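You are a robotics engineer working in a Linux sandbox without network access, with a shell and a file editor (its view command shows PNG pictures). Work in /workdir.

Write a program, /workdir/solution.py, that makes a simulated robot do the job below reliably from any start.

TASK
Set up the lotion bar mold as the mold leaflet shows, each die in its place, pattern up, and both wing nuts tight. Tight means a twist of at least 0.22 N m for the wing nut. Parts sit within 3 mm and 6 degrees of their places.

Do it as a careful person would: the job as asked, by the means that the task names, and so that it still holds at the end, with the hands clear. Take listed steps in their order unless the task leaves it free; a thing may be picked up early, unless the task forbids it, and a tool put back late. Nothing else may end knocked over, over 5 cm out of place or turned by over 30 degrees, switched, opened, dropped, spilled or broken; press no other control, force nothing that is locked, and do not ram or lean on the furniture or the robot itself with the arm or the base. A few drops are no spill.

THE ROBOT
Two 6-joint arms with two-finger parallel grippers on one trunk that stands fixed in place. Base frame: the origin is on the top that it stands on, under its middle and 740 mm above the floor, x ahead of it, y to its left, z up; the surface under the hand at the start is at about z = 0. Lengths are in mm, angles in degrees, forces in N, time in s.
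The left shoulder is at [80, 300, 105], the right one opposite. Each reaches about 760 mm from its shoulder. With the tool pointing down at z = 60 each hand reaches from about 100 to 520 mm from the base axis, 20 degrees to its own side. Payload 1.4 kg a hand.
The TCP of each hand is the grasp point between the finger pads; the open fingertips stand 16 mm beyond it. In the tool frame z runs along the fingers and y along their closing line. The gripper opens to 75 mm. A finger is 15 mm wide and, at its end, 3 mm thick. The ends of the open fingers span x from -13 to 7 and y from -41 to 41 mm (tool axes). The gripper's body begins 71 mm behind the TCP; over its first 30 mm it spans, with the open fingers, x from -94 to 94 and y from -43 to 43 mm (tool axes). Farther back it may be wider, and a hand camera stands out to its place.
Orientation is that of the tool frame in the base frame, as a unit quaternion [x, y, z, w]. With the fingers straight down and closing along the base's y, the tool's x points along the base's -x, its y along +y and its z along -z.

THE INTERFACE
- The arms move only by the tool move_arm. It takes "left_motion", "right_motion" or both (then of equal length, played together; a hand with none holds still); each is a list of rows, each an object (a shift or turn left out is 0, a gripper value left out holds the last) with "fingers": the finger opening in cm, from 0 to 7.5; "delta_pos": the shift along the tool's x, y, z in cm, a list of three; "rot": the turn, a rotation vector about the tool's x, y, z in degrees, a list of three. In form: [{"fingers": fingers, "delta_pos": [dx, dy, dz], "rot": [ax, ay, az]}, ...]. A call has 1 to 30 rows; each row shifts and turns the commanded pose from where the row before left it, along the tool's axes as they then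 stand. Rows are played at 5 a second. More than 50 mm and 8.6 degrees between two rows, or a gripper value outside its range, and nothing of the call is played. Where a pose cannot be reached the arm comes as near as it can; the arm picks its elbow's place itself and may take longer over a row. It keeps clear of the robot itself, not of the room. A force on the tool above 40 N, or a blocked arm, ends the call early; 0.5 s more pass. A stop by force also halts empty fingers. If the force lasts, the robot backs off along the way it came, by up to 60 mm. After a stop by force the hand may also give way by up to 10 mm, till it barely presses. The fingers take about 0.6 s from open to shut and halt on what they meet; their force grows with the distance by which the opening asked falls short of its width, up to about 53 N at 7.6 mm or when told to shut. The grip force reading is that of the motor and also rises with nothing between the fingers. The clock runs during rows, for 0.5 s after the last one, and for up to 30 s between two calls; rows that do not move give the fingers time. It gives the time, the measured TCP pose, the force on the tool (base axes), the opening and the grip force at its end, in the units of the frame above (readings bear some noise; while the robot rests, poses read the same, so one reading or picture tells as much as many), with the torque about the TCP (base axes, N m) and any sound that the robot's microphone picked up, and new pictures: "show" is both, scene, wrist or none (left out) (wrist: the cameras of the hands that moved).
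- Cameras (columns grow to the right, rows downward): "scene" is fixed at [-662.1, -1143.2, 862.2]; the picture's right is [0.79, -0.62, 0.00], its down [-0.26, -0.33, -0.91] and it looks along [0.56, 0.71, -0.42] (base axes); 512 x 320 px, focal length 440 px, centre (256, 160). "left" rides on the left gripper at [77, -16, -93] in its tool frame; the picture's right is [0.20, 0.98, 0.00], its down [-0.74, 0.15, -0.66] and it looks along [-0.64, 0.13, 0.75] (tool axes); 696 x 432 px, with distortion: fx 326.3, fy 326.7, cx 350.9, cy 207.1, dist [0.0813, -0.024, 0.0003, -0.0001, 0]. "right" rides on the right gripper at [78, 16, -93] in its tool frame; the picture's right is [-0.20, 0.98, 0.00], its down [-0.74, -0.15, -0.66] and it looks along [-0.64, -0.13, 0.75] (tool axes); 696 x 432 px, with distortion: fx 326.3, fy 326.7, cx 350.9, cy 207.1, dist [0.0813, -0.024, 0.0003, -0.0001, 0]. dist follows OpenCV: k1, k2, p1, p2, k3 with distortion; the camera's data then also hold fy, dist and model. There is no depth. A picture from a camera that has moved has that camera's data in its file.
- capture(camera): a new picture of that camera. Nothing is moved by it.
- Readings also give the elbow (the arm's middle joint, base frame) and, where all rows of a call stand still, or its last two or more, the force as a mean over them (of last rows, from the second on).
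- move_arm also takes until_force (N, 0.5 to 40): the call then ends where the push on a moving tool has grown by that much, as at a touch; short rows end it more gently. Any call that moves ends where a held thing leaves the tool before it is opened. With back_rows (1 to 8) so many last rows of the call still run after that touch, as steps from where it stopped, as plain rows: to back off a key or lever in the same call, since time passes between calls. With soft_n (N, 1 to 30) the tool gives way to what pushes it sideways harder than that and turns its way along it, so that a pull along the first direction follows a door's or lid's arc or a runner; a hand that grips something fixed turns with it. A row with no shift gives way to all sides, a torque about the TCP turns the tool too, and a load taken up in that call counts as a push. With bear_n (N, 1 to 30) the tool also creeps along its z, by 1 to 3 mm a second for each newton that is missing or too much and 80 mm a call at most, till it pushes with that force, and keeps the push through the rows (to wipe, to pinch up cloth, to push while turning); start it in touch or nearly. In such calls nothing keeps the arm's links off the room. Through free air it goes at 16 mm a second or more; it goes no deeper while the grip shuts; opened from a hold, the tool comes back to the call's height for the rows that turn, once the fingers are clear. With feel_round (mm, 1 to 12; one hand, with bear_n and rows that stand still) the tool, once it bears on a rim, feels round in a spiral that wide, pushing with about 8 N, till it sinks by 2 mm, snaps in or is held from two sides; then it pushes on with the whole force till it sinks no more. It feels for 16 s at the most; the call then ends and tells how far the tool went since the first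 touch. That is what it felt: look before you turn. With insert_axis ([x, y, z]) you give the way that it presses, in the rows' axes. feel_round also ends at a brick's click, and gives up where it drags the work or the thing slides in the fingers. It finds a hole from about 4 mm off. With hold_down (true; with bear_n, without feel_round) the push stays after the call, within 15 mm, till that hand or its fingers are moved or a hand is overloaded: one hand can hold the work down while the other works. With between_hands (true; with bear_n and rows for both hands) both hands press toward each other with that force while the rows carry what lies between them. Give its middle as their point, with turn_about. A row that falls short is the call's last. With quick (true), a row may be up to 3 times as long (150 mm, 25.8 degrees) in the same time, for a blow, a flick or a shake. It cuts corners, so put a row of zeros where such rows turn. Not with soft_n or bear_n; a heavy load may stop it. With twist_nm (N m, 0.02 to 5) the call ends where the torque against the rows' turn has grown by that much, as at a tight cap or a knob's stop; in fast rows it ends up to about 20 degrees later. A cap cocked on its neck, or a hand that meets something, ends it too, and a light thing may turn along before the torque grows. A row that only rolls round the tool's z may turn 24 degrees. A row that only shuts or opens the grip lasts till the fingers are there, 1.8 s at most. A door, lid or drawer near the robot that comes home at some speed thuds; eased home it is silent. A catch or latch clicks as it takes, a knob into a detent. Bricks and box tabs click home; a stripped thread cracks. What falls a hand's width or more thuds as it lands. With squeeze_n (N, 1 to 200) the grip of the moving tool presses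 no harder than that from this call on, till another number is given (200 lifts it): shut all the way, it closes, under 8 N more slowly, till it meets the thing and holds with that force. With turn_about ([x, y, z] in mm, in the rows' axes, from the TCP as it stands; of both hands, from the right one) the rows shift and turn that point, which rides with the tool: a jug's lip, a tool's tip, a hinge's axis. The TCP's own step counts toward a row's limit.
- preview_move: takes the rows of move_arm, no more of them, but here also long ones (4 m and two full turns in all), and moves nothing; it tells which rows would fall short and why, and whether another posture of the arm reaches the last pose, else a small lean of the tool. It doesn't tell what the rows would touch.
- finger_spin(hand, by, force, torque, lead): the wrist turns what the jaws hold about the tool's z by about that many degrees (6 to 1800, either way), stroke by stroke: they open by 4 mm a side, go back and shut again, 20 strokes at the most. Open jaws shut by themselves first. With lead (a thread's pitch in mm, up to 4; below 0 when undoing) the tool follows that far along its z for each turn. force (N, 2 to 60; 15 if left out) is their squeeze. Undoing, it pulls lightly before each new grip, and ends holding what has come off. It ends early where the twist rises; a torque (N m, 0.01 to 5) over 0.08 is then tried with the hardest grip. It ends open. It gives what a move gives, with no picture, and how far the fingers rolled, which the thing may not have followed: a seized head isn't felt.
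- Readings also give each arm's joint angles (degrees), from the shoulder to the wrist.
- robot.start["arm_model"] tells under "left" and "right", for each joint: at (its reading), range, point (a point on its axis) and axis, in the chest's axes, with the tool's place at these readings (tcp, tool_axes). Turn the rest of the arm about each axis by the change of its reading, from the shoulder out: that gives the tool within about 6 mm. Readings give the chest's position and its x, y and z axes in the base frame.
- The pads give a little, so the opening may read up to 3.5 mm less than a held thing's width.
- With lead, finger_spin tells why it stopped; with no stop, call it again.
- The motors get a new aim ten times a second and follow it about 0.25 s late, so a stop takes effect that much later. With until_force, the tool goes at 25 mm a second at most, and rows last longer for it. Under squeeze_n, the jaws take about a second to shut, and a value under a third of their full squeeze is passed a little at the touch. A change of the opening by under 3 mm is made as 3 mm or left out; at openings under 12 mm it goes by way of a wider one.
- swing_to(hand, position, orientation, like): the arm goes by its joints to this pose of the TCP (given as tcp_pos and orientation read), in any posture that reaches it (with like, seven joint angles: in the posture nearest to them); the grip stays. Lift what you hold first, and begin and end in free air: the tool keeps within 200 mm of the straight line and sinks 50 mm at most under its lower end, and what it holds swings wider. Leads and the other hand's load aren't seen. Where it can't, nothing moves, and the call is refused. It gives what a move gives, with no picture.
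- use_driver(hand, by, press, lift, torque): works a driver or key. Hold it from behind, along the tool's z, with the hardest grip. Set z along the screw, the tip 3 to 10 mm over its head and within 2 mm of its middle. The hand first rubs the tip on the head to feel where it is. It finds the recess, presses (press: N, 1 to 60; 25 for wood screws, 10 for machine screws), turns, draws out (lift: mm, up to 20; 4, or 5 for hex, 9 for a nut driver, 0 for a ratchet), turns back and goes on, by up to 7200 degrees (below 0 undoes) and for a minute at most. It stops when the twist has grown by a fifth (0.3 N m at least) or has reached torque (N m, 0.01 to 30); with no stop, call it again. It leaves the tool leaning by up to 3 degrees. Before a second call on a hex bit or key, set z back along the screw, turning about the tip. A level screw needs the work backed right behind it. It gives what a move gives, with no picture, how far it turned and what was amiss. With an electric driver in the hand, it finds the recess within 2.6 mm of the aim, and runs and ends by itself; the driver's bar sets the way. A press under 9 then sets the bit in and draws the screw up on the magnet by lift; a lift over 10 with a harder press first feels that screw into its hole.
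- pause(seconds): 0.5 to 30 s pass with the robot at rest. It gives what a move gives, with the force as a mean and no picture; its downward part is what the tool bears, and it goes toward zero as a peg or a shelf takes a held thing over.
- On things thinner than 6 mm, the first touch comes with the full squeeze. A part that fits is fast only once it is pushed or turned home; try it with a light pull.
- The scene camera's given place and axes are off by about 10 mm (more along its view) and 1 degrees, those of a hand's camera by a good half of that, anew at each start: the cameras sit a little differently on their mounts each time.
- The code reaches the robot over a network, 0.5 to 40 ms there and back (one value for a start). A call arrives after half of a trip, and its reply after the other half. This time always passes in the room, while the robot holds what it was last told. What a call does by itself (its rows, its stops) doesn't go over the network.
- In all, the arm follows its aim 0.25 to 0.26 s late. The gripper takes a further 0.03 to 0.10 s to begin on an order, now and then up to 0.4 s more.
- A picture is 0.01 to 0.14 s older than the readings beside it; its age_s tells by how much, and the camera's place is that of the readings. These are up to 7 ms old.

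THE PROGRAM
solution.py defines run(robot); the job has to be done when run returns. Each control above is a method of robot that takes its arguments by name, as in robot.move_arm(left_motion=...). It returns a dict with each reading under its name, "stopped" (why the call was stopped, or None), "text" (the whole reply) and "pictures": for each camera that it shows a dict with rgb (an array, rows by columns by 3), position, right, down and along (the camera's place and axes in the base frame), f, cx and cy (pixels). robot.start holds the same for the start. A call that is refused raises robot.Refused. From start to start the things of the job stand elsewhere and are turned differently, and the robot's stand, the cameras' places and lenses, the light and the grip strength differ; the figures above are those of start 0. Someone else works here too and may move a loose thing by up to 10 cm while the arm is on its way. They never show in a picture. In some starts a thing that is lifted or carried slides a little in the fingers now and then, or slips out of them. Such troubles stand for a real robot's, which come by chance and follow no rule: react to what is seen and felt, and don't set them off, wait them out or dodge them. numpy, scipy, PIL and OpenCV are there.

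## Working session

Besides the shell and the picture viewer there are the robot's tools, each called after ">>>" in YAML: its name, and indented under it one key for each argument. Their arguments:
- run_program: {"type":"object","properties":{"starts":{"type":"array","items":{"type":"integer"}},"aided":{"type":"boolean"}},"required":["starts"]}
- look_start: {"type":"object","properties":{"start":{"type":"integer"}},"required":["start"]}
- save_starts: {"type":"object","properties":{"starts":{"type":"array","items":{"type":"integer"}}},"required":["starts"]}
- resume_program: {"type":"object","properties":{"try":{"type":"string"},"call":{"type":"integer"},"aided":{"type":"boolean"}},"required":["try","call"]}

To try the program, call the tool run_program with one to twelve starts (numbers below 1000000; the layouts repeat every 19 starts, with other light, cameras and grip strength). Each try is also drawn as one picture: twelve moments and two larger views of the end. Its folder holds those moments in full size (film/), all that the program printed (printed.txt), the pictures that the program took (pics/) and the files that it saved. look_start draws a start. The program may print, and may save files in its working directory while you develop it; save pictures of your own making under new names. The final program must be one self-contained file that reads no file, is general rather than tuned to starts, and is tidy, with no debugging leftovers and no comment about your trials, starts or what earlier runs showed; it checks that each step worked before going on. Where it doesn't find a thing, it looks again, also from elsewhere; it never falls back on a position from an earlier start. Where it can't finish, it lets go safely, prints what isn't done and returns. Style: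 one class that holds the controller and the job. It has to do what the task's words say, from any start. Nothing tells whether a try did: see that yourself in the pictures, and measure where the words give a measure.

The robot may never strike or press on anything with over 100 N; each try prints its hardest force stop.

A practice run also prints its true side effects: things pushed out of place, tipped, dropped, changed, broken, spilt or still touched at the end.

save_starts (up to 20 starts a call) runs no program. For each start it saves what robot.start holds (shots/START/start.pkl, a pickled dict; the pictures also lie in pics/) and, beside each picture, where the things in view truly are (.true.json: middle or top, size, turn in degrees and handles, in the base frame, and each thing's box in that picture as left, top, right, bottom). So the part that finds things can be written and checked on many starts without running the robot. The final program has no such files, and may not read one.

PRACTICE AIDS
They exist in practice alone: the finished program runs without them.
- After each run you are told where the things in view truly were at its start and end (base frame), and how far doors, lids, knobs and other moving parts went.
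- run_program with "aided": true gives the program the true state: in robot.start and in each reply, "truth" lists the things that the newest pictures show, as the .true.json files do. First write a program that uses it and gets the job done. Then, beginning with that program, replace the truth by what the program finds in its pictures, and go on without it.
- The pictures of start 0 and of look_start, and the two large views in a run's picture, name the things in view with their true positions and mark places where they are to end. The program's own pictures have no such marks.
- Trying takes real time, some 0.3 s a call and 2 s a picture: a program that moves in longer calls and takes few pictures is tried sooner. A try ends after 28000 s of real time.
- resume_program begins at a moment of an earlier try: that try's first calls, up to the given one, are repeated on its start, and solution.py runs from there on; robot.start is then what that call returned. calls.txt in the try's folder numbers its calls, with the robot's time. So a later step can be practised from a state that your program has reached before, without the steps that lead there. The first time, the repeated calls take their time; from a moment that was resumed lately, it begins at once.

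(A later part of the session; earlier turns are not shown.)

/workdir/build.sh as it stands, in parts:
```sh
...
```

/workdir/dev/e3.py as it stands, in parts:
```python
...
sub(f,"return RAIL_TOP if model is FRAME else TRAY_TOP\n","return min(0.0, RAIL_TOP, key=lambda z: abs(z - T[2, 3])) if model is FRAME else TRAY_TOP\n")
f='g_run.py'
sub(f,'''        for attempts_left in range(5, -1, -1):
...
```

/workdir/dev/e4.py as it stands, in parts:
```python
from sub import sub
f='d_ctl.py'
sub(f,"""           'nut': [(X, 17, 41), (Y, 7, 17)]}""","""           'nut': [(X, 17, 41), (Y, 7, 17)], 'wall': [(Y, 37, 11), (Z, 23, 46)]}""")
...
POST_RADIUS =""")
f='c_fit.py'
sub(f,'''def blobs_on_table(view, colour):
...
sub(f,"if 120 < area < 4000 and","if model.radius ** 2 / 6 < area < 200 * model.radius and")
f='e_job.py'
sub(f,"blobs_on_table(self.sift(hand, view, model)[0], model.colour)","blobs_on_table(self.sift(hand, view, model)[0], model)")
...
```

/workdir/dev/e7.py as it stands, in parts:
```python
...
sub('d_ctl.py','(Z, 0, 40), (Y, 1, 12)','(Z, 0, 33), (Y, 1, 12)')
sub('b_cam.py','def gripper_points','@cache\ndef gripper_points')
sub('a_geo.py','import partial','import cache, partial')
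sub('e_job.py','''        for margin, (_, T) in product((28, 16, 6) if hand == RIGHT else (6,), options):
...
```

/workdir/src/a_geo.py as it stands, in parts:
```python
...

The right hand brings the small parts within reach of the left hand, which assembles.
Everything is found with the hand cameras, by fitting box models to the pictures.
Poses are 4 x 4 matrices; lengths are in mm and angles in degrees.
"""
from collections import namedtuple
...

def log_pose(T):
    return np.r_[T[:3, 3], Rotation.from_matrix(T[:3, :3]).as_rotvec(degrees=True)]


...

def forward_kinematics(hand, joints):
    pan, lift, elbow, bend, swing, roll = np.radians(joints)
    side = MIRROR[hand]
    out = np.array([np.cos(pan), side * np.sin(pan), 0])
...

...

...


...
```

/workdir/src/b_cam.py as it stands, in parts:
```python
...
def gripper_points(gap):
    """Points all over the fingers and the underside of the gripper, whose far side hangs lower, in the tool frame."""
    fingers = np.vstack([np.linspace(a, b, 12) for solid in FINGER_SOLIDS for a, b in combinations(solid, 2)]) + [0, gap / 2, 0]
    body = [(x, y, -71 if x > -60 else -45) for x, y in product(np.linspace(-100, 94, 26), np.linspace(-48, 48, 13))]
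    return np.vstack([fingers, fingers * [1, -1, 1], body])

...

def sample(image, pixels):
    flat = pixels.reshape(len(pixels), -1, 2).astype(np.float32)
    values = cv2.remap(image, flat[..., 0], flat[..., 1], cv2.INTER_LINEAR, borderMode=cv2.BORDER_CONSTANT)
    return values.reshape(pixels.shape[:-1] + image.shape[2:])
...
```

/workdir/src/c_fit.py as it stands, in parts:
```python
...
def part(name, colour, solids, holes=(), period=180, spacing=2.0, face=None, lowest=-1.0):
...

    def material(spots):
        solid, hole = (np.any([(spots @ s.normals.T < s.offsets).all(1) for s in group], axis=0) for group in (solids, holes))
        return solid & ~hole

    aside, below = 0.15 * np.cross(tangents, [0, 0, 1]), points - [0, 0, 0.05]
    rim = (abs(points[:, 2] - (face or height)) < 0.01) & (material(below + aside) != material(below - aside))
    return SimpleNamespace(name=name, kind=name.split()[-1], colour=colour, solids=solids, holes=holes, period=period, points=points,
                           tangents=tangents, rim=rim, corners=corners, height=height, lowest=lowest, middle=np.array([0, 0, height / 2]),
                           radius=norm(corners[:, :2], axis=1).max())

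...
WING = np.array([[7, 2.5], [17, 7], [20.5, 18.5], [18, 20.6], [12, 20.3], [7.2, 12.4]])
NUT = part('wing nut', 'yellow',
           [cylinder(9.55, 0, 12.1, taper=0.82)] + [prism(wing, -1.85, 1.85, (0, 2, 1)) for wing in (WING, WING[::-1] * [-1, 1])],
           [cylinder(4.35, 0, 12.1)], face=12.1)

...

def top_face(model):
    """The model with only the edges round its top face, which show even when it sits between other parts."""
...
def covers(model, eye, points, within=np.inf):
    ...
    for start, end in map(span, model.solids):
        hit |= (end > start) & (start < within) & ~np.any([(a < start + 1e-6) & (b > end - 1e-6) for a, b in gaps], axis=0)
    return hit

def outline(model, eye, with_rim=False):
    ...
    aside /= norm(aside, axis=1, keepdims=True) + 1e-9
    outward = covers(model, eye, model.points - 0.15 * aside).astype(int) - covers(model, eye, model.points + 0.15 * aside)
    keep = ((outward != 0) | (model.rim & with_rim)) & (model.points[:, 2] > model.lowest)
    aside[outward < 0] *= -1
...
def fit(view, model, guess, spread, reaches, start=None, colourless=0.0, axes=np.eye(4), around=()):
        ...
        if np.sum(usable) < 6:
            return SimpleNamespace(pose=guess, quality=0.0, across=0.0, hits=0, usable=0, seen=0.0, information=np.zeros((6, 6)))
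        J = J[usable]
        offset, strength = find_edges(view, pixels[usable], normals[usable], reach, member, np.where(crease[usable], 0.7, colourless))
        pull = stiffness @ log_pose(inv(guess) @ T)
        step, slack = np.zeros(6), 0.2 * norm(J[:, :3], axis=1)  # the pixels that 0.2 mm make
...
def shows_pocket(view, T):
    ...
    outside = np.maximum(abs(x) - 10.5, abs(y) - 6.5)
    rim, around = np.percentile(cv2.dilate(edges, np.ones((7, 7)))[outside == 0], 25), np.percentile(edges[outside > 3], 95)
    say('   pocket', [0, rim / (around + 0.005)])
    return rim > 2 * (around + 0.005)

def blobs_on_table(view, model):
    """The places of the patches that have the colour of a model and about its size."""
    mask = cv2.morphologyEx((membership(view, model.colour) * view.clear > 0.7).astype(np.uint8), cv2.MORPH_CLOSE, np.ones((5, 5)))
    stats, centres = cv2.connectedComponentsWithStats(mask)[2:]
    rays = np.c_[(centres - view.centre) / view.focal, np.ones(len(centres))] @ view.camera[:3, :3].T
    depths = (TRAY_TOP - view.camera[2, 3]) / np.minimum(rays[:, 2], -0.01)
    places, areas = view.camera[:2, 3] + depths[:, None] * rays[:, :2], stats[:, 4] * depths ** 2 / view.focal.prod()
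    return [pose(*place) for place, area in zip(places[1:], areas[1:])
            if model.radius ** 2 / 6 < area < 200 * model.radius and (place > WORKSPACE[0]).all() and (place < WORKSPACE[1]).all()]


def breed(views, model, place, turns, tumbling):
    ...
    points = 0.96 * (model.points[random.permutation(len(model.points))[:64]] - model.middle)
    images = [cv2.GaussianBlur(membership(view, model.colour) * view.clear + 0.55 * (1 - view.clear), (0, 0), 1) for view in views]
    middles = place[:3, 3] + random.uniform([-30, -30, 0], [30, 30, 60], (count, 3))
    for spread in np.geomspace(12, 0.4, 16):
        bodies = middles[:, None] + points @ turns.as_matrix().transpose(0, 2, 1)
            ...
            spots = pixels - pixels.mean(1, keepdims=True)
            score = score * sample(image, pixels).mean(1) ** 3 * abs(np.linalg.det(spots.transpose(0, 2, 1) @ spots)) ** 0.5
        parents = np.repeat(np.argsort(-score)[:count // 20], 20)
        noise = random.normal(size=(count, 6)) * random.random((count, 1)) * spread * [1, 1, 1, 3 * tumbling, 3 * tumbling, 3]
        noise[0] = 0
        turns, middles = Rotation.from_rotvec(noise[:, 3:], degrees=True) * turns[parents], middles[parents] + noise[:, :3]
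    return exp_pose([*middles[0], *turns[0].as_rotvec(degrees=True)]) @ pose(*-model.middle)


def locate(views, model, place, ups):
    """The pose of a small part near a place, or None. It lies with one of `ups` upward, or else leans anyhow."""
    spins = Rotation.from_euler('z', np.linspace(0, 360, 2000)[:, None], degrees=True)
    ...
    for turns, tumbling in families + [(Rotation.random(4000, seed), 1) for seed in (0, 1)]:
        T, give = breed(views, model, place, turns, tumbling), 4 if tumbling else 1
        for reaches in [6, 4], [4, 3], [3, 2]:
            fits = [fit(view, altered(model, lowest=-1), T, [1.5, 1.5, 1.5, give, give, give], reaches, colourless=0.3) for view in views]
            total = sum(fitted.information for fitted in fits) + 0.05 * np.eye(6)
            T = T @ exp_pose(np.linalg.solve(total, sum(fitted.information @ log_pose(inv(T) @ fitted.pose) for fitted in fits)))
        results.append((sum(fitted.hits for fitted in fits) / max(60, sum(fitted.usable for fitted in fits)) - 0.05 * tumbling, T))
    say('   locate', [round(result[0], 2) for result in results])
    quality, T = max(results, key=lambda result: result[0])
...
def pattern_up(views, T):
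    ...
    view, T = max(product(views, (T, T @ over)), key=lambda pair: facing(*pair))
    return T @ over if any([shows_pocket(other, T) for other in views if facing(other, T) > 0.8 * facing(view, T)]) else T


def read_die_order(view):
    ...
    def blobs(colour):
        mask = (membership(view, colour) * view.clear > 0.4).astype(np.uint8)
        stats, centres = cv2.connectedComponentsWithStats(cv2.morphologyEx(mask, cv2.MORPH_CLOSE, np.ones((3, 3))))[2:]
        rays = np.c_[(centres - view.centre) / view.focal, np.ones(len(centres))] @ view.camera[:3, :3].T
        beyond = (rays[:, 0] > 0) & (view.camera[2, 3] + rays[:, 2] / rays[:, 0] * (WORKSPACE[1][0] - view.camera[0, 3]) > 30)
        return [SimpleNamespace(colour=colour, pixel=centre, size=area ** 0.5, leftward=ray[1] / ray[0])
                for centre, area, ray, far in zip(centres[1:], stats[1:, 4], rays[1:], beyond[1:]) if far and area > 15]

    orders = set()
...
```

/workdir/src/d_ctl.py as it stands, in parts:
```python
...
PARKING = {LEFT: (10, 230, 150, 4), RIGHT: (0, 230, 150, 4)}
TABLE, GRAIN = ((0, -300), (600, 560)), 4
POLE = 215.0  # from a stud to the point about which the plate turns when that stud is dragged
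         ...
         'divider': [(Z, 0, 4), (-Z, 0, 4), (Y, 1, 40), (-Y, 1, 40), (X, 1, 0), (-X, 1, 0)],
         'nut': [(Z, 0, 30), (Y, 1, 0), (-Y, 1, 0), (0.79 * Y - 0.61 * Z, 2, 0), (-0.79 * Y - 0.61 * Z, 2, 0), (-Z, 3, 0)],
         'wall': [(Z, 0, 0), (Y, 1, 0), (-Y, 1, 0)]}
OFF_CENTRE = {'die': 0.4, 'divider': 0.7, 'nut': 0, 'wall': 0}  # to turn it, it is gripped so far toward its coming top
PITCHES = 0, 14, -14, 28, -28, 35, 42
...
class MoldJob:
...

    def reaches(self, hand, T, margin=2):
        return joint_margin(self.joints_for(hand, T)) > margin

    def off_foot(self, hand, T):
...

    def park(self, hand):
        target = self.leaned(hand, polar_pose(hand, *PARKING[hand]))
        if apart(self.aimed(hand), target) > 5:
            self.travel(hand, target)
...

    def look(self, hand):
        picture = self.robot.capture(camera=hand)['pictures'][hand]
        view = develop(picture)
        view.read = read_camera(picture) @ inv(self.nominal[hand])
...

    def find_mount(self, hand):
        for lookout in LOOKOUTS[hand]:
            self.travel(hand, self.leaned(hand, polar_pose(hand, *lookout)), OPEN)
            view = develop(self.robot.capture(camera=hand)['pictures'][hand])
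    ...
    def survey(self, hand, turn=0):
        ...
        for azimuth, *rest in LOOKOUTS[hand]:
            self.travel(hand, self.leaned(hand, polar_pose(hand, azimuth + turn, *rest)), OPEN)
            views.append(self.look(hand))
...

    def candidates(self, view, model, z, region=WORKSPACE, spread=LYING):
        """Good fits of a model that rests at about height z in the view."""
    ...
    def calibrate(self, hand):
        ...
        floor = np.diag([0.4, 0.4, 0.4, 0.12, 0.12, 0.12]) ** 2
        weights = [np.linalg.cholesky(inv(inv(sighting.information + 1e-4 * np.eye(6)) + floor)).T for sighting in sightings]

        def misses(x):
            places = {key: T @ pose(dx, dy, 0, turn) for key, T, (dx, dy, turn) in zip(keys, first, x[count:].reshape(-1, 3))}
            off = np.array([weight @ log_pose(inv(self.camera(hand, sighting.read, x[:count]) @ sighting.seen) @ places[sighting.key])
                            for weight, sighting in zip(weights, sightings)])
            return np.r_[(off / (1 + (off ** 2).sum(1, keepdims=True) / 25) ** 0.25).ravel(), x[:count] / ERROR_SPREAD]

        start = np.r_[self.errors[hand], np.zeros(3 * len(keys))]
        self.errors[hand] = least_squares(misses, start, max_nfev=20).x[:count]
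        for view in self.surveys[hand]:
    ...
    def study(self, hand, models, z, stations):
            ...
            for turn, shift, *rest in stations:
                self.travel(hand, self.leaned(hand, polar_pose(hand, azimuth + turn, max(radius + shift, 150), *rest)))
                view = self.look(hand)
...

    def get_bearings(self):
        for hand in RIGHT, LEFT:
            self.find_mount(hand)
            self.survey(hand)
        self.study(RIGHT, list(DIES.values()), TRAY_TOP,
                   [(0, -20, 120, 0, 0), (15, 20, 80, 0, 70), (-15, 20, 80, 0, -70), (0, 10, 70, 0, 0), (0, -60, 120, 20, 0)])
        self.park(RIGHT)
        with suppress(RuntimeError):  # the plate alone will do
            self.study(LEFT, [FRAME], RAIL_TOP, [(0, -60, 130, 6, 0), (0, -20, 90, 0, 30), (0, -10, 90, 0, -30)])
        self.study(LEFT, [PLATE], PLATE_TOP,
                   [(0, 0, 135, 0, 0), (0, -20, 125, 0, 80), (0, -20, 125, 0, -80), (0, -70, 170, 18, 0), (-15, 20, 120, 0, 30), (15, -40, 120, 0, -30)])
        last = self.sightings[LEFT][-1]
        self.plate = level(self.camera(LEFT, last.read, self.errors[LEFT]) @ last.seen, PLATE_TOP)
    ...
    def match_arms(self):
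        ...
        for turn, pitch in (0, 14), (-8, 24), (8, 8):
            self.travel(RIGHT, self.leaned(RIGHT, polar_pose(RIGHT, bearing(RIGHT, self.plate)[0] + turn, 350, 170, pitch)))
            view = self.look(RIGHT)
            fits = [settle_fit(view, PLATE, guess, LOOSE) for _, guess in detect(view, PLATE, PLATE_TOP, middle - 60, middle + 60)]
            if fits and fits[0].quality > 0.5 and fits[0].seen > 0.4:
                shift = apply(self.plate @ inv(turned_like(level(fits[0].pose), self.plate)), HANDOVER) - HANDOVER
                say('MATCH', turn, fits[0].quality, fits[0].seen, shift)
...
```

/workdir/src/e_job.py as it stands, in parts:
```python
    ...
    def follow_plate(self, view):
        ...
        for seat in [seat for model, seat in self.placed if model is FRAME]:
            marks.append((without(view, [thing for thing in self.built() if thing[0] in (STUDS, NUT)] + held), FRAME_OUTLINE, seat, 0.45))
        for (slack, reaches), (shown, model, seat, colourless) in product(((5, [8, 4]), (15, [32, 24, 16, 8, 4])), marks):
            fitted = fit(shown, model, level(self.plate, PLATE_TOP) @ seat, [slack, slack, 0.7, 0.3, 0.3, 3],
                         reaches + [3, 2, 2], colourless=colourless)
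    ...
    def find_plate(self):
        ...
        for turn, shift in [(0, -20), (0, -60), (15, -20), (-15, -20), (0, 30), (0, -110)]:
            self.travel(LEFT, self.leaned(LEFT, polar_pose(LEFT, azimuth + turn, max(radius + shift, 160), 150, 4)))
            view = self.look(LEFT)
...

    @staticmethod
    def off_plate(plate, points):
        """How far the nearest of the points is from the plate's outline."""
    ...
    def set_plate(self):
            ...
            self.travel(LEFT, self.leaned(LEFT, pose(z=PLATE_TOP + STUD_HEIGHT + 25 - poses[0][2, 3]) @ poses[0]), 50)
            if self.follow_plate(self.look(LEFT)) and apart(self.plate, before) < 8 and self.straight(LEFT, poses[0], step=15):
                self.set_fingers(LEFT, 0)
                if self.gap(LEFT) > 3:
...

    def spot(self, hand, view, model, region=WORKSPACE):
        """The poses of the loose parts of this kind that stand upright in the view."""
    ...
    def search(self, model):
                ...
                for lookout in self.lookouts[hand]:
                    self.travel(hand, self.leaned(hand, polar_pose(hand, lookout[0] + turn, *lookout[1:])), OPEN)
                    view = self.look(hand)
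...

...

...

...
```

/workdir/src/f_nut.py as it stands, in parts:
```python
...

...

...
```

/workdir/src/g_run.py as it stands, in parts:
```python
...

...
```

```bash
cd /workdir/dev && python3 - <<'E'
from sub import sub
B,C,D,E_,F,G='b_cam.py','c_fit.py','d_ctl.py','e_job.py','f_nut.py','g_run.py'
sub(B,'''    fingers = np.vstack([np.linspace(a, b, 12) for solid in FINGER_SOLIDS for a, b in combinations(solid, 2)]) + [0, gap / 2, 0]
''','''    fingers = np.vstack([np.linspace(a, b, 12) for solid in FINGER_SOLIDS for a, b in combinations(solid, 2)])
    fingers += [0, gap / 2, 0]
''')
sub(C,'''    def material(spots):
        solid, hole = (np.any([(spots @ s.normals.T < s.offsets).all(1) for s in group], axis=0) for group in (solids, holes))
        return solid & ~hole
''','''    def within(group, spots):
        return np.any([(spots @ solid.normals.T < solid.offsets).all(1) for solid in group], axis=0)

    def material(spots):
        return within(solids, spots) & ~within(holes, spots)
''')
sub(C,'''    return SimpleNamespace(name=name, kind=name.split()[-1], colour=colour, solids=solids, holes=holes, period=period, points=points,
                           tangents=tangents, rim=rim, corners=corners, height=height, lowest=lowest, middle=np.array([0, 0, height / 2]),
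                           radius=norm(corners[:, :2], axis=1).max())''','''    return SimpleNamespace(name=name, kind=name.split()[-1], colour=colour, solids=solids, holes=holes, period=period,
                           points=points, tangents=tangents, rim=rim, corners=corners, height=height, lowest=lowest,
                           middle=np.array([0, 0, height / 2]), radius=norm(corners[:, :2], axis=1).max())''')
sub(C,'''NUT = part('wing nut', 'yellow',
           [cylinder(9.55, 0, 12.1, taper=0.82)] + [prism(wing, -1.85, 1.85, (0, 2, 1)) for wing in (WING, WING[::-1] * [-1, 1])],
           [cylinder(4.35, 0, 12.1)], face=12.1)''','''WINGS = [prism(wing, -1.85, 1.85, (0, 2, 1)) for wing in (WING, WING[::-1] * [-1, 1])]
NUT = part('wing nut', 'yellow', [cylinder(9.55, 0, 12.1, taper=0.82), *WINGS], [cylinder(4.35, 0, 12.1)], face=12.1)''')
sub(C,'''        hit |= (end > start) & (start < within) & ~np.any([(a < start + 1e-6) & (b > end - 1e-6) for a, b in gaps], axis=0)
''','''        through = np.any([(a < start + 1e-6) & (b > end - 1e-6) for a, b in gaps], axis=0)
        hit |= (end > start) & (start < within) & ~through
''')
sub(C,'''    outward = covers(model, eye, model.points - 0.15 * aside).astype(int) - covers(model, eye, model.points + 0.15 * aside)
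''','''    behind, ahead = (covers(model, eye, model.points + step * aside).astype(int) for step in (-0.15, 0.15))
    outward = behind - ahead
''')
sub(C,'''            return SimpleNamespace(pose=guess, quality=0.0, across=0.0, hits=0, usable=0, seen=0.0, information=np.zeros((6, 6)))
''','''            return SimpleNamespace(pose=guess, quality=0.0, across=0.0, hits=0, usable=0, seen=0.0,
                                   information=np.zeros((6, 6)))
''')
sub(C,'''        J = J[usable]
        offset, strength = find_edges(view, pixels[usable], normals[usable], reach, member, np.where(crease[usable], 0.7, colourless))
''','''        J, plain = J[usable], np.where(crease[usable], 0.7, colourless)
        offset, strength = find_edges(view, pixels[usable], normals[usable], reach, member, plain)
''')
sub(C,'''    rim, around = np.percentile(cv2.dilate(edges, np.ones((7, 7)))[outside == 0], 25), np.percentile(edges[outside > 3], 95)
''','''    rim = np.percentile(cv2.dilate(edges, np.ones((7, 7)))[outside == 0], 25)
    around = np.percentile(edges[outside > 3], 95)
''')
sub(C,'''def blobs_on_table(view, model):
    """The places of the patches that have the colour of a model and about its size."""
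    mask = cv2.morphologyEx((membership(view, model.colour) * view.clear > 0.7).astype(np.uint8), cv2.MORPH_CLOSE, np.ones((5, 5)))
    stats, centres = cv2.connectedComponentsWithStats(mask)[2:]
    rays = np.c_[(centres - view.centre) / view.focal, np.ones(len(centres))] @ view.camera[:3, :3].T
    depths = (TRAY_TOP - view.camera[2, 3]) / np.minimum(rays[:, 2], -0.01)
    places, areas = view.camera[:2, 3] + depths[:, None] * rays[:, :2], stats[:, 4] * depths ** 2 / view.focal.prod()
    return [pose(*place) for place, area in zip(places[1:], areas[1:])
            if model.radius ** 2 / 6 < area < 200 * model.radius and (place > WORKSPACE[0]).all() and (place < WORKSPACE[1]).all()]
''','''def patches(view, colour, least, closing):
    """The middle pixels, the sight lines and the sizes of the patches that have this colour by at least so much."""
    mask = (membership(view, colour) * view.clear > least).astype(np.uint8)
    mask = cv2.morphologyEx(mask, cv2.MORPH_CLOSE, np.ones((closing, closing)))
    stats, centres = (values[1:] for values in cv2.connectedComponentsWithStats(mask)[2:])
    rays = np.c_[(centres - view.centre) / view.focal, np.ones(len(centres))] @ view.camera[:3, :3].T
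    return centres, rays, stats[:, 4]


def blobs_on_table(view, model):
    """The places of the patches that have the colour of a model and about its size."""
    _, rays, sizes = patches(view, model.colour, 0.7, 5)
    depths = (TRAY_TOP - view.camera[2, 3]) / np.minimum(rays[:, 2], -0.01)
    places, areas = view.camera[:2, 3] + depths[:, None] * rays[:, :2], sizes * depths ** 2 / view.focal.prod()
    near = ((places > WORKSPACE[0]) & (places < WORKSPACE[1])).all(1)
    return [pose(*place) for place in places[near & (areas > model.radius ** 2 / 6) & (areas < 200 * model.radius)]]
''')
sub(C,'''        mask = (membership(view, colour) * view.clear > 0.4).astype(np.uint8)
        stats, centres = cv2.connectedComponentsWithStats(cv2.morphologyEx(mask, cv2.MORPH_CLOSE, np.ones((3, 3))))[2:]
        rays = np.c_[(centres - view.centre) / view.focal, np.ones(len(centres))] @ view.camera[:3, :3].T
        beyond = (rays[:, 0] > 0) & (view.camera[2, 3] + rays[:, 2] / rays[:, 0] * (WORKSPACE[1][0] - view.camera[0, 3]) > 30)
        return [SimpleNamespace(colour=colour, pixel=centre, size=area ** 0.5, leftward=ray[1] / ray[0])
                for centre, area, ray, far in zip(centres[1:], stats[1:, 4], rays[1:], beyond[1:]) if far and area > 15]
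''','''        ahead, height = WORKSPACE[1][0] - view.camera[0, 3], view.camera[2, 3]
        return [SimpleNamespace(colour=colour, pixel=centre, size=area ** 0.5, leftward=ray[1] / ray[0])
                for centre, ray, area in zip(*patches(view, colour, 0.4, 3))
                if area > 15 and ray[0] > 0 and height + ray[2] / ray[0] * ahead > 30]  # beyond what lies on the table
''')
sub(C,'''    images = [cv2.GaussianBlur(membership(view, model.colour) * view.clear + 0.55 * (1 - view.clear), (0, 0), 1) for view in views]
''','''    images = [cv2.GaussianBlur(membership(view, model.colour) * view.clear + 0.55 * (1 - view.clear), (0, 0), 1)
              for view in views]
''')
sub(C,'''            score = score * sample(image, pixels).mean(1) ** 3 * abs(np.linalg.det(spots.transpose(0, 2, 1) @ spots)) ** 0.5
''','''            area = abs(np.linalg.det(spots.transpose(0, 2, 1) @ spots)) ** 0.5
            score = score * sample(image, pixels).mean(1) ** 3 * area
''')
sub(C,'''        noise = random.normal(size=(count, 6)) * random.random((count, 1)) * spread * [1, 1, 1, 3 * tumbling, 3 * tumbling, 3]
        noise[0] = 0
        turns, middles = Rotation.from_rotvec(noise[:, 3:], degrees=True) * turns[parents], middles[parents] + noise[:, :3]
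''','''        noise = random.normal(size=(count, 6)) * random.random((count, 1))
        noise *= spread * np.array([1, 1, 1, 3 * tumbling, 3 * tumbling, 3])
        noise[0] = 0
        turns = Rotation.from_rotvec(noise[:, 3:], degrees=True) * turns[parents]
        middles = middles[parents] + noise[:, :3]
''')
sub(C,'''    """The pose of a small part near a place, or None. It lies with one of `ups` upward, or else leans anyhow."""''','''    """The pose of a fallen part near a place, or None. It lies with one of `ups` upward, or else leans anyhow."""''')
sub(C,'''        T, give = breed(views, model, place, turns, tumbling), 4 if tumbling else 1
        for reaches in [6, 4], [4, 3], [3, 2]:
            fits = [fit(view, altered(model, lowest=-1), T, [1.5, 1.5, 1.5, give, give, give], reaches, colourless=0.3) for view in views]
            total = sum(fitted.information for fitted in fits) + 0.05 * np.eye(6)
            T = T @ exp_pose(np.linalg.solve(total, sum(fitted.information @ log_pose(inv(T) @ fitted.pose) for fitted in fits)))
        results.append((sum(fitted.hits for fitted in fits) / max(60, sum(fitted.usable for fitted in fits)) - 0.05 * tumbling, T))
''','''        T, spread = breed(views, model, place, turns, tumbling), [1.5] * 3 + [4 if tumbling else 1] * 3
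        for reaches in [6, 4], [4, 3], [3, 2]:
            fits = [fit(view, whole(model), T, spread, reaches, colourless=0.3) for view in views]
            total = sum(fitted.information for fitted in fits) + 0.05 * np.eye(6)
            pull = sum(fitted.information @ log_pose(inv(T) @ fitted.pose) for fitted in fits)
            T = T @ exp_pose(np.linalg.solve(total, pull))
        quality = sum(fitted.hits for fitted in fits) / max(60, sum(fitted.usable for fitted in fits))
        results.append((quality - 0.05 * tumbling, T))
''')
sub(C,'''def top_face(model):''','''def whole(model):
    """The model with its lower edges too, for a part that is out of its holder."""
    return altered(model, lowest=-1)


def top_face(model):''')
sub(C,'''    return T @ over if any([shows_pocket(other, T) for other in views if facing(other, T) > 0.8 * facing(view, T)]) else T
''','''    good = [other for other in views if facing(other, T) > 0.8 * facing(view, T)]
    return T @ over if any(shows_pocket(other, T) for other in good) else T
''')
sub(D,'''         'nut': [(Z, 0, 30), (Y, 1, 0), (-Y, 1, 0), (0.79 * Y - 0.61 * Z, 2, 0), (-0.79 * Y - 0.61 * Z, 2, 0), (-Z, 3, 0)],
''','''         'nut': [(Z, 0, 30), (Y, 1, 0), (-Y, 1, 0), (0.79 * Y - 0.61 * Z, 2, 0), (-0.79 * Y - 0.61 * Z, 2, 0),
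                 (-Z, 3, 0)],
''')
sub(D,'''        weights = [np.linalg.cholesky(inv(inv(sighting.information + 1e-4 * np.eye(6)) + floor)).T for sighting in sightings]

        def misses(x):
            places = {key: T @ pose(dx, dy, 0, turn) for key, T, (dx, dy, turn) in zip(keys, first, x[count:].reshape(-1, 3))}
            off = np.array([weight @ log_pose(inv(self.camera(hand, sighting.read, x[:count]) @ sighting.seen) @ places[sighting.key])
                            for weight, sighting in zip(weights, sightings)])
''','''        weights = [np.linalg.cholesky(inv(inv(sighting.information + 1e-4 * np.eye(6)) + floor)).T
                   for sighting in sightings]

        def misses(x):
            shifts = x[count:].reshape(-1, 3)
            places = {key: T @ pose(dx, dy, 0, turn) for key, T, (dx, dy, turn) in zip(keys, first, shifts)}
            seen = [self.camera(hand, sighting.read, x[:count]) @ sighting.seen for sighting in sightings]
            off = np.array([weight @ log_pose(inv(T) @ places[sighting.key])
                            for weight, T, sighting in zip(weights, seen, sightings)])
''')
sub(D,'''TABLE, GRAIN = ''','''# From where things are studied to calibrate an arm: change of azimuth and radius, then height, pitch and roll.
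OVER_DIES = [(0, -20, 120, 0, 0), (15, 20, 80, 0, 70), (-15, 20, 80, 0, -70), (0, 10, 70, 0, 0), (0, -60, 120, 20, 0)]
OVER_FRAME = [(0, -60, 130, 6, 0), (0, -20, 90, 0, 30), (0, -10, 90, 0, -30)]
OVER_PLATE = [(0, 0, 135, 0, 0), (0, -20, 125, 0, 80), (0, -20, 125, 0, -80), (0, -70, 170, 18, 0),
              (-15, 20, 120, 0, 30), (15, -40, 120, 0, -30)]
TABLE, GRAIN = ''')
sub(D,'''        self.study(RIGHT, list(DIES.values()), TRAY_TOP,
                   [(0, -20, 120, 0, 0), (15, 20, 80, 0, 70), (-15, 20, 80, 0, -70), (0, 10, 70, 0, 0), (0, -60, 120, 20, 0)])
''','''        self.study(RIGHT, list(DIES.values()), TRAY_TOP, OVER_DIES)
''')
sub(D,'''RAIL_TOP, [(0, -60, 130, 6, 0), (0, -20, 90, 0, 30), (0, -10, 90, 0, -30)])
        self.study(LEFT, [PLATE], PLATE_TOP,
                   [(0, 0, 135, 0, 0), (0, -20, 125, 0, 80), (0, -20, 125, 0, -80), (0, -70, 170, 18, 0), (-15, 20, 120, 0, 30), (15, -40, 120, 0, -30)])
''','''RAIL_TOP, OVER_FRAME)
        self.study(LEFT, [PLATE], PLATE_TOP, OVER_PLATE)
''')
sub(D,'''    def park(self, hand):
        target = self.leaned(hand, polar_pose(hand, *PARKING[hand]))
''','''    def visit(self, hand, *station, fingers=None):
        """Travels to a pose that is told from the foot of the arm."""
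        self.travel(hand, self.leaned(hand, polar_pose(hand, *station)), fingers)

    def park(self, hand):
        target = self.leaned(hand, polar_pose(hand, *PARKING[hand]))
''')
sub(D,'''self.travel(hand, self.leaned(hand, polar_pose(hand, *lookout)), OPEN)''','''self.visit(hand, *lookout, fingers=OPEN)''')
sub(D,'''self.travel(hand, self.leaned(hand, polar_pose(hand, azimuth + turn, *rest)), OPEN)''','''self.visit(hand, azimuth + turn, *rest, fingers=OPEN)''')
sub(D,'''self.travel(hand, self.leaned(hand, polar_pose(hand, azimuth + turn, max(radius + shift, 150), *rest)))''','''self.visit(hand, azimuth + turn, max(radius + shift, 150), *rest)''')
sub(D,'''self.travel(RIGHT, self.leaned(RIGHT, polar_pose(RIGHT, bearing(RIGHT, self.plate)[0] + turn, 350, 170, pitch)))''','''self.visit(RIGHT, bearing(RIGHT, self.plate)[0] + turn, 350, 170, pitch)''')
sub(D,'''            fits = [settle_fit(view, PLATE, guess, LOOSE) for _, guess in detect(view, PLATE, PLATE_TOP, middle - 60, middle + 60)]
''','''            fits = [settle_fit(view, PLATE, guess, LOOSE)
                    for _, guess in detect(view, PLATE, PLATE_TOP, middle - 60, middle + 60)]
''')
sub(E_,'''self.travel(LEFT, self.leaned(LEFT, polar_pose(LEFT, azimuth + turn, max(radius + shift, 160), 150, 4)))''','''self.visit(LEFT, azimuth + turn, max(radius + shift, 160), 150, 4)''')
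sub(E_,'''self.travel(hand, self.leaned(hand, polar_pose(hand, lookout[0] + turn, *lookout[1:])), OPEN)''','''self.visit(hand, lookout[0] + turn, *lookout[1:], fingers=OPEN)''')
sub(E_,'''self.travel(hand, self.leaned(hand, polar_pose(hand, azimuth, max(radius - height / 5, 160), height, 0, roll)), OPEN)''','''self.visit(hand, azimuth, max(radius - height / 5, 160), height, 0, roll, fingers=OPEN)''')
sub(E_,'''            marks.append((without(view, [thing for thing in self.built() if thing[0] in (STUDS, NUT)] + held), FRAME_OUTLINE, seat, 0.45))
        for (slack, reaches), (shown, model, seat, colourless) in product(((5, [8, 4]), (15, [32, 24, 16, 8, 4])), marks):
''','''            above = [thing for thing in self.built() if thing[0] in (STUDS, NUT)]
            marks.append((without(view, above + held), FRAME_OUTLINE, seat, 0.45))
        searches = (5, [8, 4]), (15, [32, 24, 16, 8, 4])
        for (slack, reaches), (shown, model, seat, colourless) in product(searches, marks):
''')
sub(E_,'''            if self.follow_plate(self.look(LEFT)) and apart(self.plate, before) < 8 and self.straight(LEFT, poses[0], step=15):
''','''            unmoved = self.follow_plate(self.look(LEFT)) and apart(self.plate, before) < 8
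            if unmoved and self.straight(LEFT, poses[0], step=15):
''')
sub(E_,'''                low, high = solid.corners.min(0) - [margin, margin, 99], solid.corners.max(0) + [margin, margin, margin / 4]
''','''                low = solid.corners.min(0) - [margin, margin, 99]
                high = solid.corners.max(0) + [margin, margin, margin / 4]
''')
sub(E_,'''                    margin = min(margin, max(joint_margin(self.joints_for(hand, way @ grip)) for way in self.ways(model, seat)))
''','''                    margin = min(margin, max(self.margin(hand, way @ grip) for way in self.ways(model, seat)))
''')
sub(E_,'''min(joint_margin(self.joints_for(hand, pose(z=z) @ T @ grip)) for''','''min(self.margin(hand, pose(z=z) @ T @ grip) for''')
sub(E_,'''key=lambda T: joint_margin(self.joints_for(LEFT, T @ inv(grip))))''','''key=lambda T: self.margin(LEFT, T @ inv(grip)))''')
sub(E_,'''key=lambda push: joint_margin(self.joints_for(LEFT, push[0])))''','''key=lambda push: self.margin(LEFT, push[0]))''')
sub(D,'''    def reaches(self, hand, T, margin=2):
        return joint_margin(self.joints_for(hand, T)) > margin
''','''    def margin(self, hand, T):
        return joint_margin(self.joints_for(hand, T))

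    def reaches(self, hand, T, margin=2):
        return self.margin(hand, T) > margin
''')
sub(E_,'''            return fit(view, altered(model, lowest=model.lowest if fresh else -1), pads @ exp_pose([x, 0, z, 0, pitch, 0]) @ inv(PADS) @ grip,
''','''            return fit(view, model if fresh else whole(model), pads @ exp_pose([x, 0, z, 0, pitch, 0]) @ inv(PADS) @ grip,
''')
sub(E_,'''            return fit(view, model if fresh else whole(model), pads @ exp_pose([x, 0, z, 0, pitch, 0]) @ inv(PADS) @ grip,
                       spread, [4, 3, 2, 2], colourless=0.45, axes=inv(grip) @ PADS, around=self.built())
''','''            guess = pads @ exp_pose([x, 0, z, 0, pitch, 0]) @ inv(PADS) @ grip
            return fit(view, model if fresh else whole(model), guess, spread, [4, 3, 2, 2], colourless=0.45,
                       axes=inv(grip) @ PADS, around=self.built())
''')
sub(E_,'''            slides = product((0, -2.5, 2.5, -5, 5), [0], (0, -4, 4)) if fresh else product([0], (0, 2.5, -2.5, 5, 8), (0, -4, 4))
            for slide in sorted(slides, key=norm)[1:]:
''','''            shifts = ((0, -2.5, 2.5, -5, 5), [0]) if fresh else ([0], (0, 2.5, -2.5, 5, 8))
            for slide in sorted(product(*shifts, (0, -4, 4)), key=norm)[1:]:
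''')
sub(E_,'''        for x, y, turn in product(range(120, 440, 15), range(-100, 121 if hand == RIGHT else 500, 15), (0, 20, -20, 40, -40, 70, -70, 100, -100)):
''','''        places = product(range(120, 440, 15), range(-100, 121 if hand == RIGHT else 500, 15))
        for (x, y), turn in product(places, (0, 20, -20, 40, -40, 70, -70, 100, -100)):
''')
sub(E_,'''                options.append((max(reach - 360, 0) / 4 + max(210 - np.hypot(x, y), 0) / 2.5 + reach / 100 + abs(turn) / 20 - room, T))
''','''                strain = max(reach - 360, 0) / 4 + max(210 - np.hypot(x, y), 0) / 2.5 + reach / 100 + abs(turn) / 20
                options.append((strain - room, T))
''')
sub(E_,'''            footprint = np.array(list(product(*np.linspace(-1, 1, 9) * (abs(model.corners[:, :2]).max(0)[:, None] + 8), [0])))
''','''            half = abs(model.corners[:, :2]).max(0) + 8
            footprint = list(product(*np.linspace(-half, half, 9).T, [0]))
''')
sub(E_,'''            if sample((1 - membership(view, 'table')) * view.clear, pixels).sum() < 8 and self.lower(hand, T @ grip, 9) < 10:
''','''            bare = sample((1 - membership(view, 'table')) * view.clear, pixels).sum() < 8
            if bare and self.lower(hand, T @ grip, 9) < 10:
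''')
sub(E_,'''        views, others = zip(*(self.sift(hand, self.view_from_above(hand, place, 170 if model is WALL else 120, roll), model)
''','''        height = 170 if model is WALL else 120
        views, others = zip(*(self.sift(hand, self.view_from_above(hand, place, height, roll), model)
''')
sub(E_,'''        for (axis, height, width), sign, rest, pitch in product(HANDLES[model.kind], (1, -1), RESTS[model.kind], PITCHES):
''','''        choices = product(HANDLES[model.kind], (1, -1), RESTS[model.kind], PITCHES)
        for (axis, height, width), sign, rest, pitch in choices:
''')
sub(E_,'''fit(self.look(RIGHT), altered(WALL, lowest=-1), wall, [6, 6, 6, 2, 2, 2], [32, 24, 16, 8, 4, 3, 2], colourless=0.3)''','''fit(self.look(RIGHT), whole(WALL), wall, [6, 6, 6, 2, 2, 2], [32, 24, 16, 8, 4, 3, 2], colourless=0.3)''')
sub(E_,'''fit(view, altered(model, lowest=-1), resting,''','''fit(view, whole(model), resting,''')
sub(E_,'''"""Takes the held part past the ledges over its seat, pushes it home and lets go. Gives the seat and the grip."""''','''"""Takes the held part past the ledges over its seat, pushes it home and lets go. Gives its seat and grip."""''')
sub(E_,'''                + [(WALL, pose(0, side * GROOVE_Y, -GROOVE_DEPTH, 90 + 90 * side), [GROOVE_DEPTH], (0, 3 * side)) for side in (-1, 1)]
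''','''                + [(WALL, pose(0, side * GROOVE_Y, -GROOVE_DEPTH, 90 + 90 * side), [GROOVE_DEPTH], (0, 3 * side))
                   for side in (-1, 1)]
''')
sub(F,'''        start = self.aimed(LEFT)
        path = [start @ pose(z=lead * part / 360, yaw=part) for part in np.linspace(0, angle, int(abs(angle) / step) + 2)[1:]]
''','''        start, turns = self.aimed(LEFT), np.linspace(0, angle, int(abs(angle) / step) + 2)[1:]
        path = [start @ pose(z=lead * turn / 360, yaw=turn) for turn in turns]
''')
sub(F,'''        return next((angle - 10 for angle in range(-10, 181, 10) if not self.reaches(LEFT, T @ pose(yaw=sense * angle), 4)), 180)
''','''        beyond = (angle for angle in range(-10, 181, 10) if not self.reaches(LEFT, T @ pose(yaw=sense * angle), 4))
        return next(beyond, 190) - 10
''')
sub(G,'''        except (RuntimeError, self.robot.Refused) as error:
''','''        except Exception as error:  # whatever it is, the hands have to let go and withdraw
            say(_tb.format_exc())
''')
sub(G,'''            with suppress(RuntimeError, self.robot.Refused):
''','''            with suppress(Exception):
''')
E
cd /workdir && ./build.sh; awk 'length>120 {print FNR": "$0}' solution.py; python3 - <<'E'
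import ast,re
s=open('/workdir/solution.py').read(); t=ast.parse(s)
names=set()
for n in ast.walk(t):
    if isinstance(n,(ast.FunctionDef,)): names.add(n.name)
for n in t.body:
    if isinstance(n,ast.Assign):
        for x in ast.walk(n.targets[0]):
            if isinstance(x,ast.Name): names.add(x.id)
    if isinstance(n,(ast.Import,ast.ImportFrom)):
        for a in n.names: names.add(a.asname or a.name)
print([n for n in names if len(re.findall(r'\b'+n+r'\b',s))<2])
for f in ast.walk(t):
    if isinstance(f,ast.FunctionDef):
        st={x.id for x in ast.walk(f) if isinstance(x,ast.Name) and isinstance(x.ctx,ast.Store)}|{a.arg for a in f.args.args}
        ld={x.id for x in ast.walk(f) if isinstance(x,ast.Name) and isinstance(x.ctx,ast.Load)}
        if st-ld-{'_'}: print(f.name,st-ld-{'_'})
print([f.name for f in ast.walk(t) if isinstance(f,ast.FunctionDef) and not ast.get_docstring(f)])
E
```

```text
['__init__']
candidates {'self'}
spot {'hand'}
steps {'self'}
['pose', 'log_pose', 'tilt', 'apply', 'yaw_of', 'wrap', 'apart', 'forward_kinematics', 'sample', 'box', 'cylinder', 'altered', 'ramp', 'run', 'ray', 'within', 'material', 'span', 'facing', 'blobs', '__init__', 'tool', 'aimed', 'gap', 'joints_for', 'margin', 'reaches', 'park', 'set_fingers', 'look', 'camera', 'find_mount', 'get_bearings', 'room_at', 'view_from_above', 'twist', 'run', 'above', 'misses', 'slid', 'handy', 'look_at']
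```

```bash
cd /workdir/dev && python3 - <<'E'
from sub import sub
B,C,D,E_,F,G='b_cam.py','c_fit.py','d_ctl.py','e_job.py','f_nut.py','g_run.py'
sub(D,'''    def candidates(self, view,''','''    @staticmethod
    def candidates(view,''')
sub(E_,'def spot(self, hand, view,','def spot(self, view,')
sub(E_,'self.spot(hand, view,','self.spot(view,',None)
sub(E_,'self.spot(hand, self.look(hand),','self.spot(self.look(hand),')
sub(E_,'def sift(self, hand, view,','def sift(self, view,')
sub(E_,'self.sift(hand, ','self.sift(',None)
sub(E_,'''    def steps(self, colours):''','''    @staticmethod
    def steps(colours):''')
sub(D,'''    def look(self, hand):
''','''    def look(self, hand):
        """Takes a picture with a hand's camera and makes a view of it."""
''')
sub(D,'''    def find_mount(self, hand):
''','''    def find_mount(self, hand):
        """Finds how the camera sits on its gripper."""
''')
sub(D,'''    def get_bearings(self):
''','''    def get_bearings(self):
        """Calibrates both arms, finds the plate and maps the table."""
''')
sub(G,'''    def run(self):
''','''    def run(self):
        """Does the leaflet's steps in their order, and says what is left if one of them fails."""
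''')
sub('a_geo.py','''def forward_kinematics(hand, joints):
''','''def forward_kinematics(hand, joints):
    """The tool pose for these joint angles."""
''')
sub('a_geo.py','''def log_pose(T):
''','''def log_pose(T):
    """The shift and the rotation vector of a pose."""
''')
sub(B,'''def sample(image, pixels):
''','''def sample(image, pixels):
    """The image's values at these pixels; 0 outside it."""
''')
sub('a_geo.py','''The right hand brings the small parts within reach of the left hand, which assembles.
Everything is found with the hand cameras, by fitting box models to the pictures.
''','''The right hand brings the small parts within reach of the left hand, which assembles.
Everything is found with the hand cameras, by fitting box models to the pictures; the same
fits calibrate the arms, steer each part into its place and check that it sits there.
''')
E
cd /workdir && ./build.sh && grep -n "sift(\|spot(" solution.py && ./build.sh dev/x1.py && ls runs | tail -3 && df -h /workdir | tail -1 && du -sh runs
```

```text
1183:    def spot(self, view, model, region=WORKSPACE):
1202:                    poses = self.spot(view, model)
1207:                        self.lost = next(iter(blobs_on_table(self.sift(view, model)[0], model)), None)
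1284:            poses = self.spot(self.look(hand), model, (T[:2, 3] - 120, T[:2, 3] + 120))
1315:    def free_spot(self, hand, model, grip, rest, handy):
1344:            T = self.free_spot(hand, model, grip, rest, handy)
1385:    def sift(self, view, model):
1388:                 for T in self.spot(view, other)]
1404:        views, others = zip(*(self.sift(self.view_from_above(hand, place, height, roll), model)
1496:            if self.free_spot(hand, model, grip, lie, handy) is not None:
1511:                view, loose = self.sift(self.view_from_above(hand, place, 170, roll), model)
042_start35
043_start33
044_start33
/dev/vda        252G   12G   70G  15% /
8.7G	runs
```

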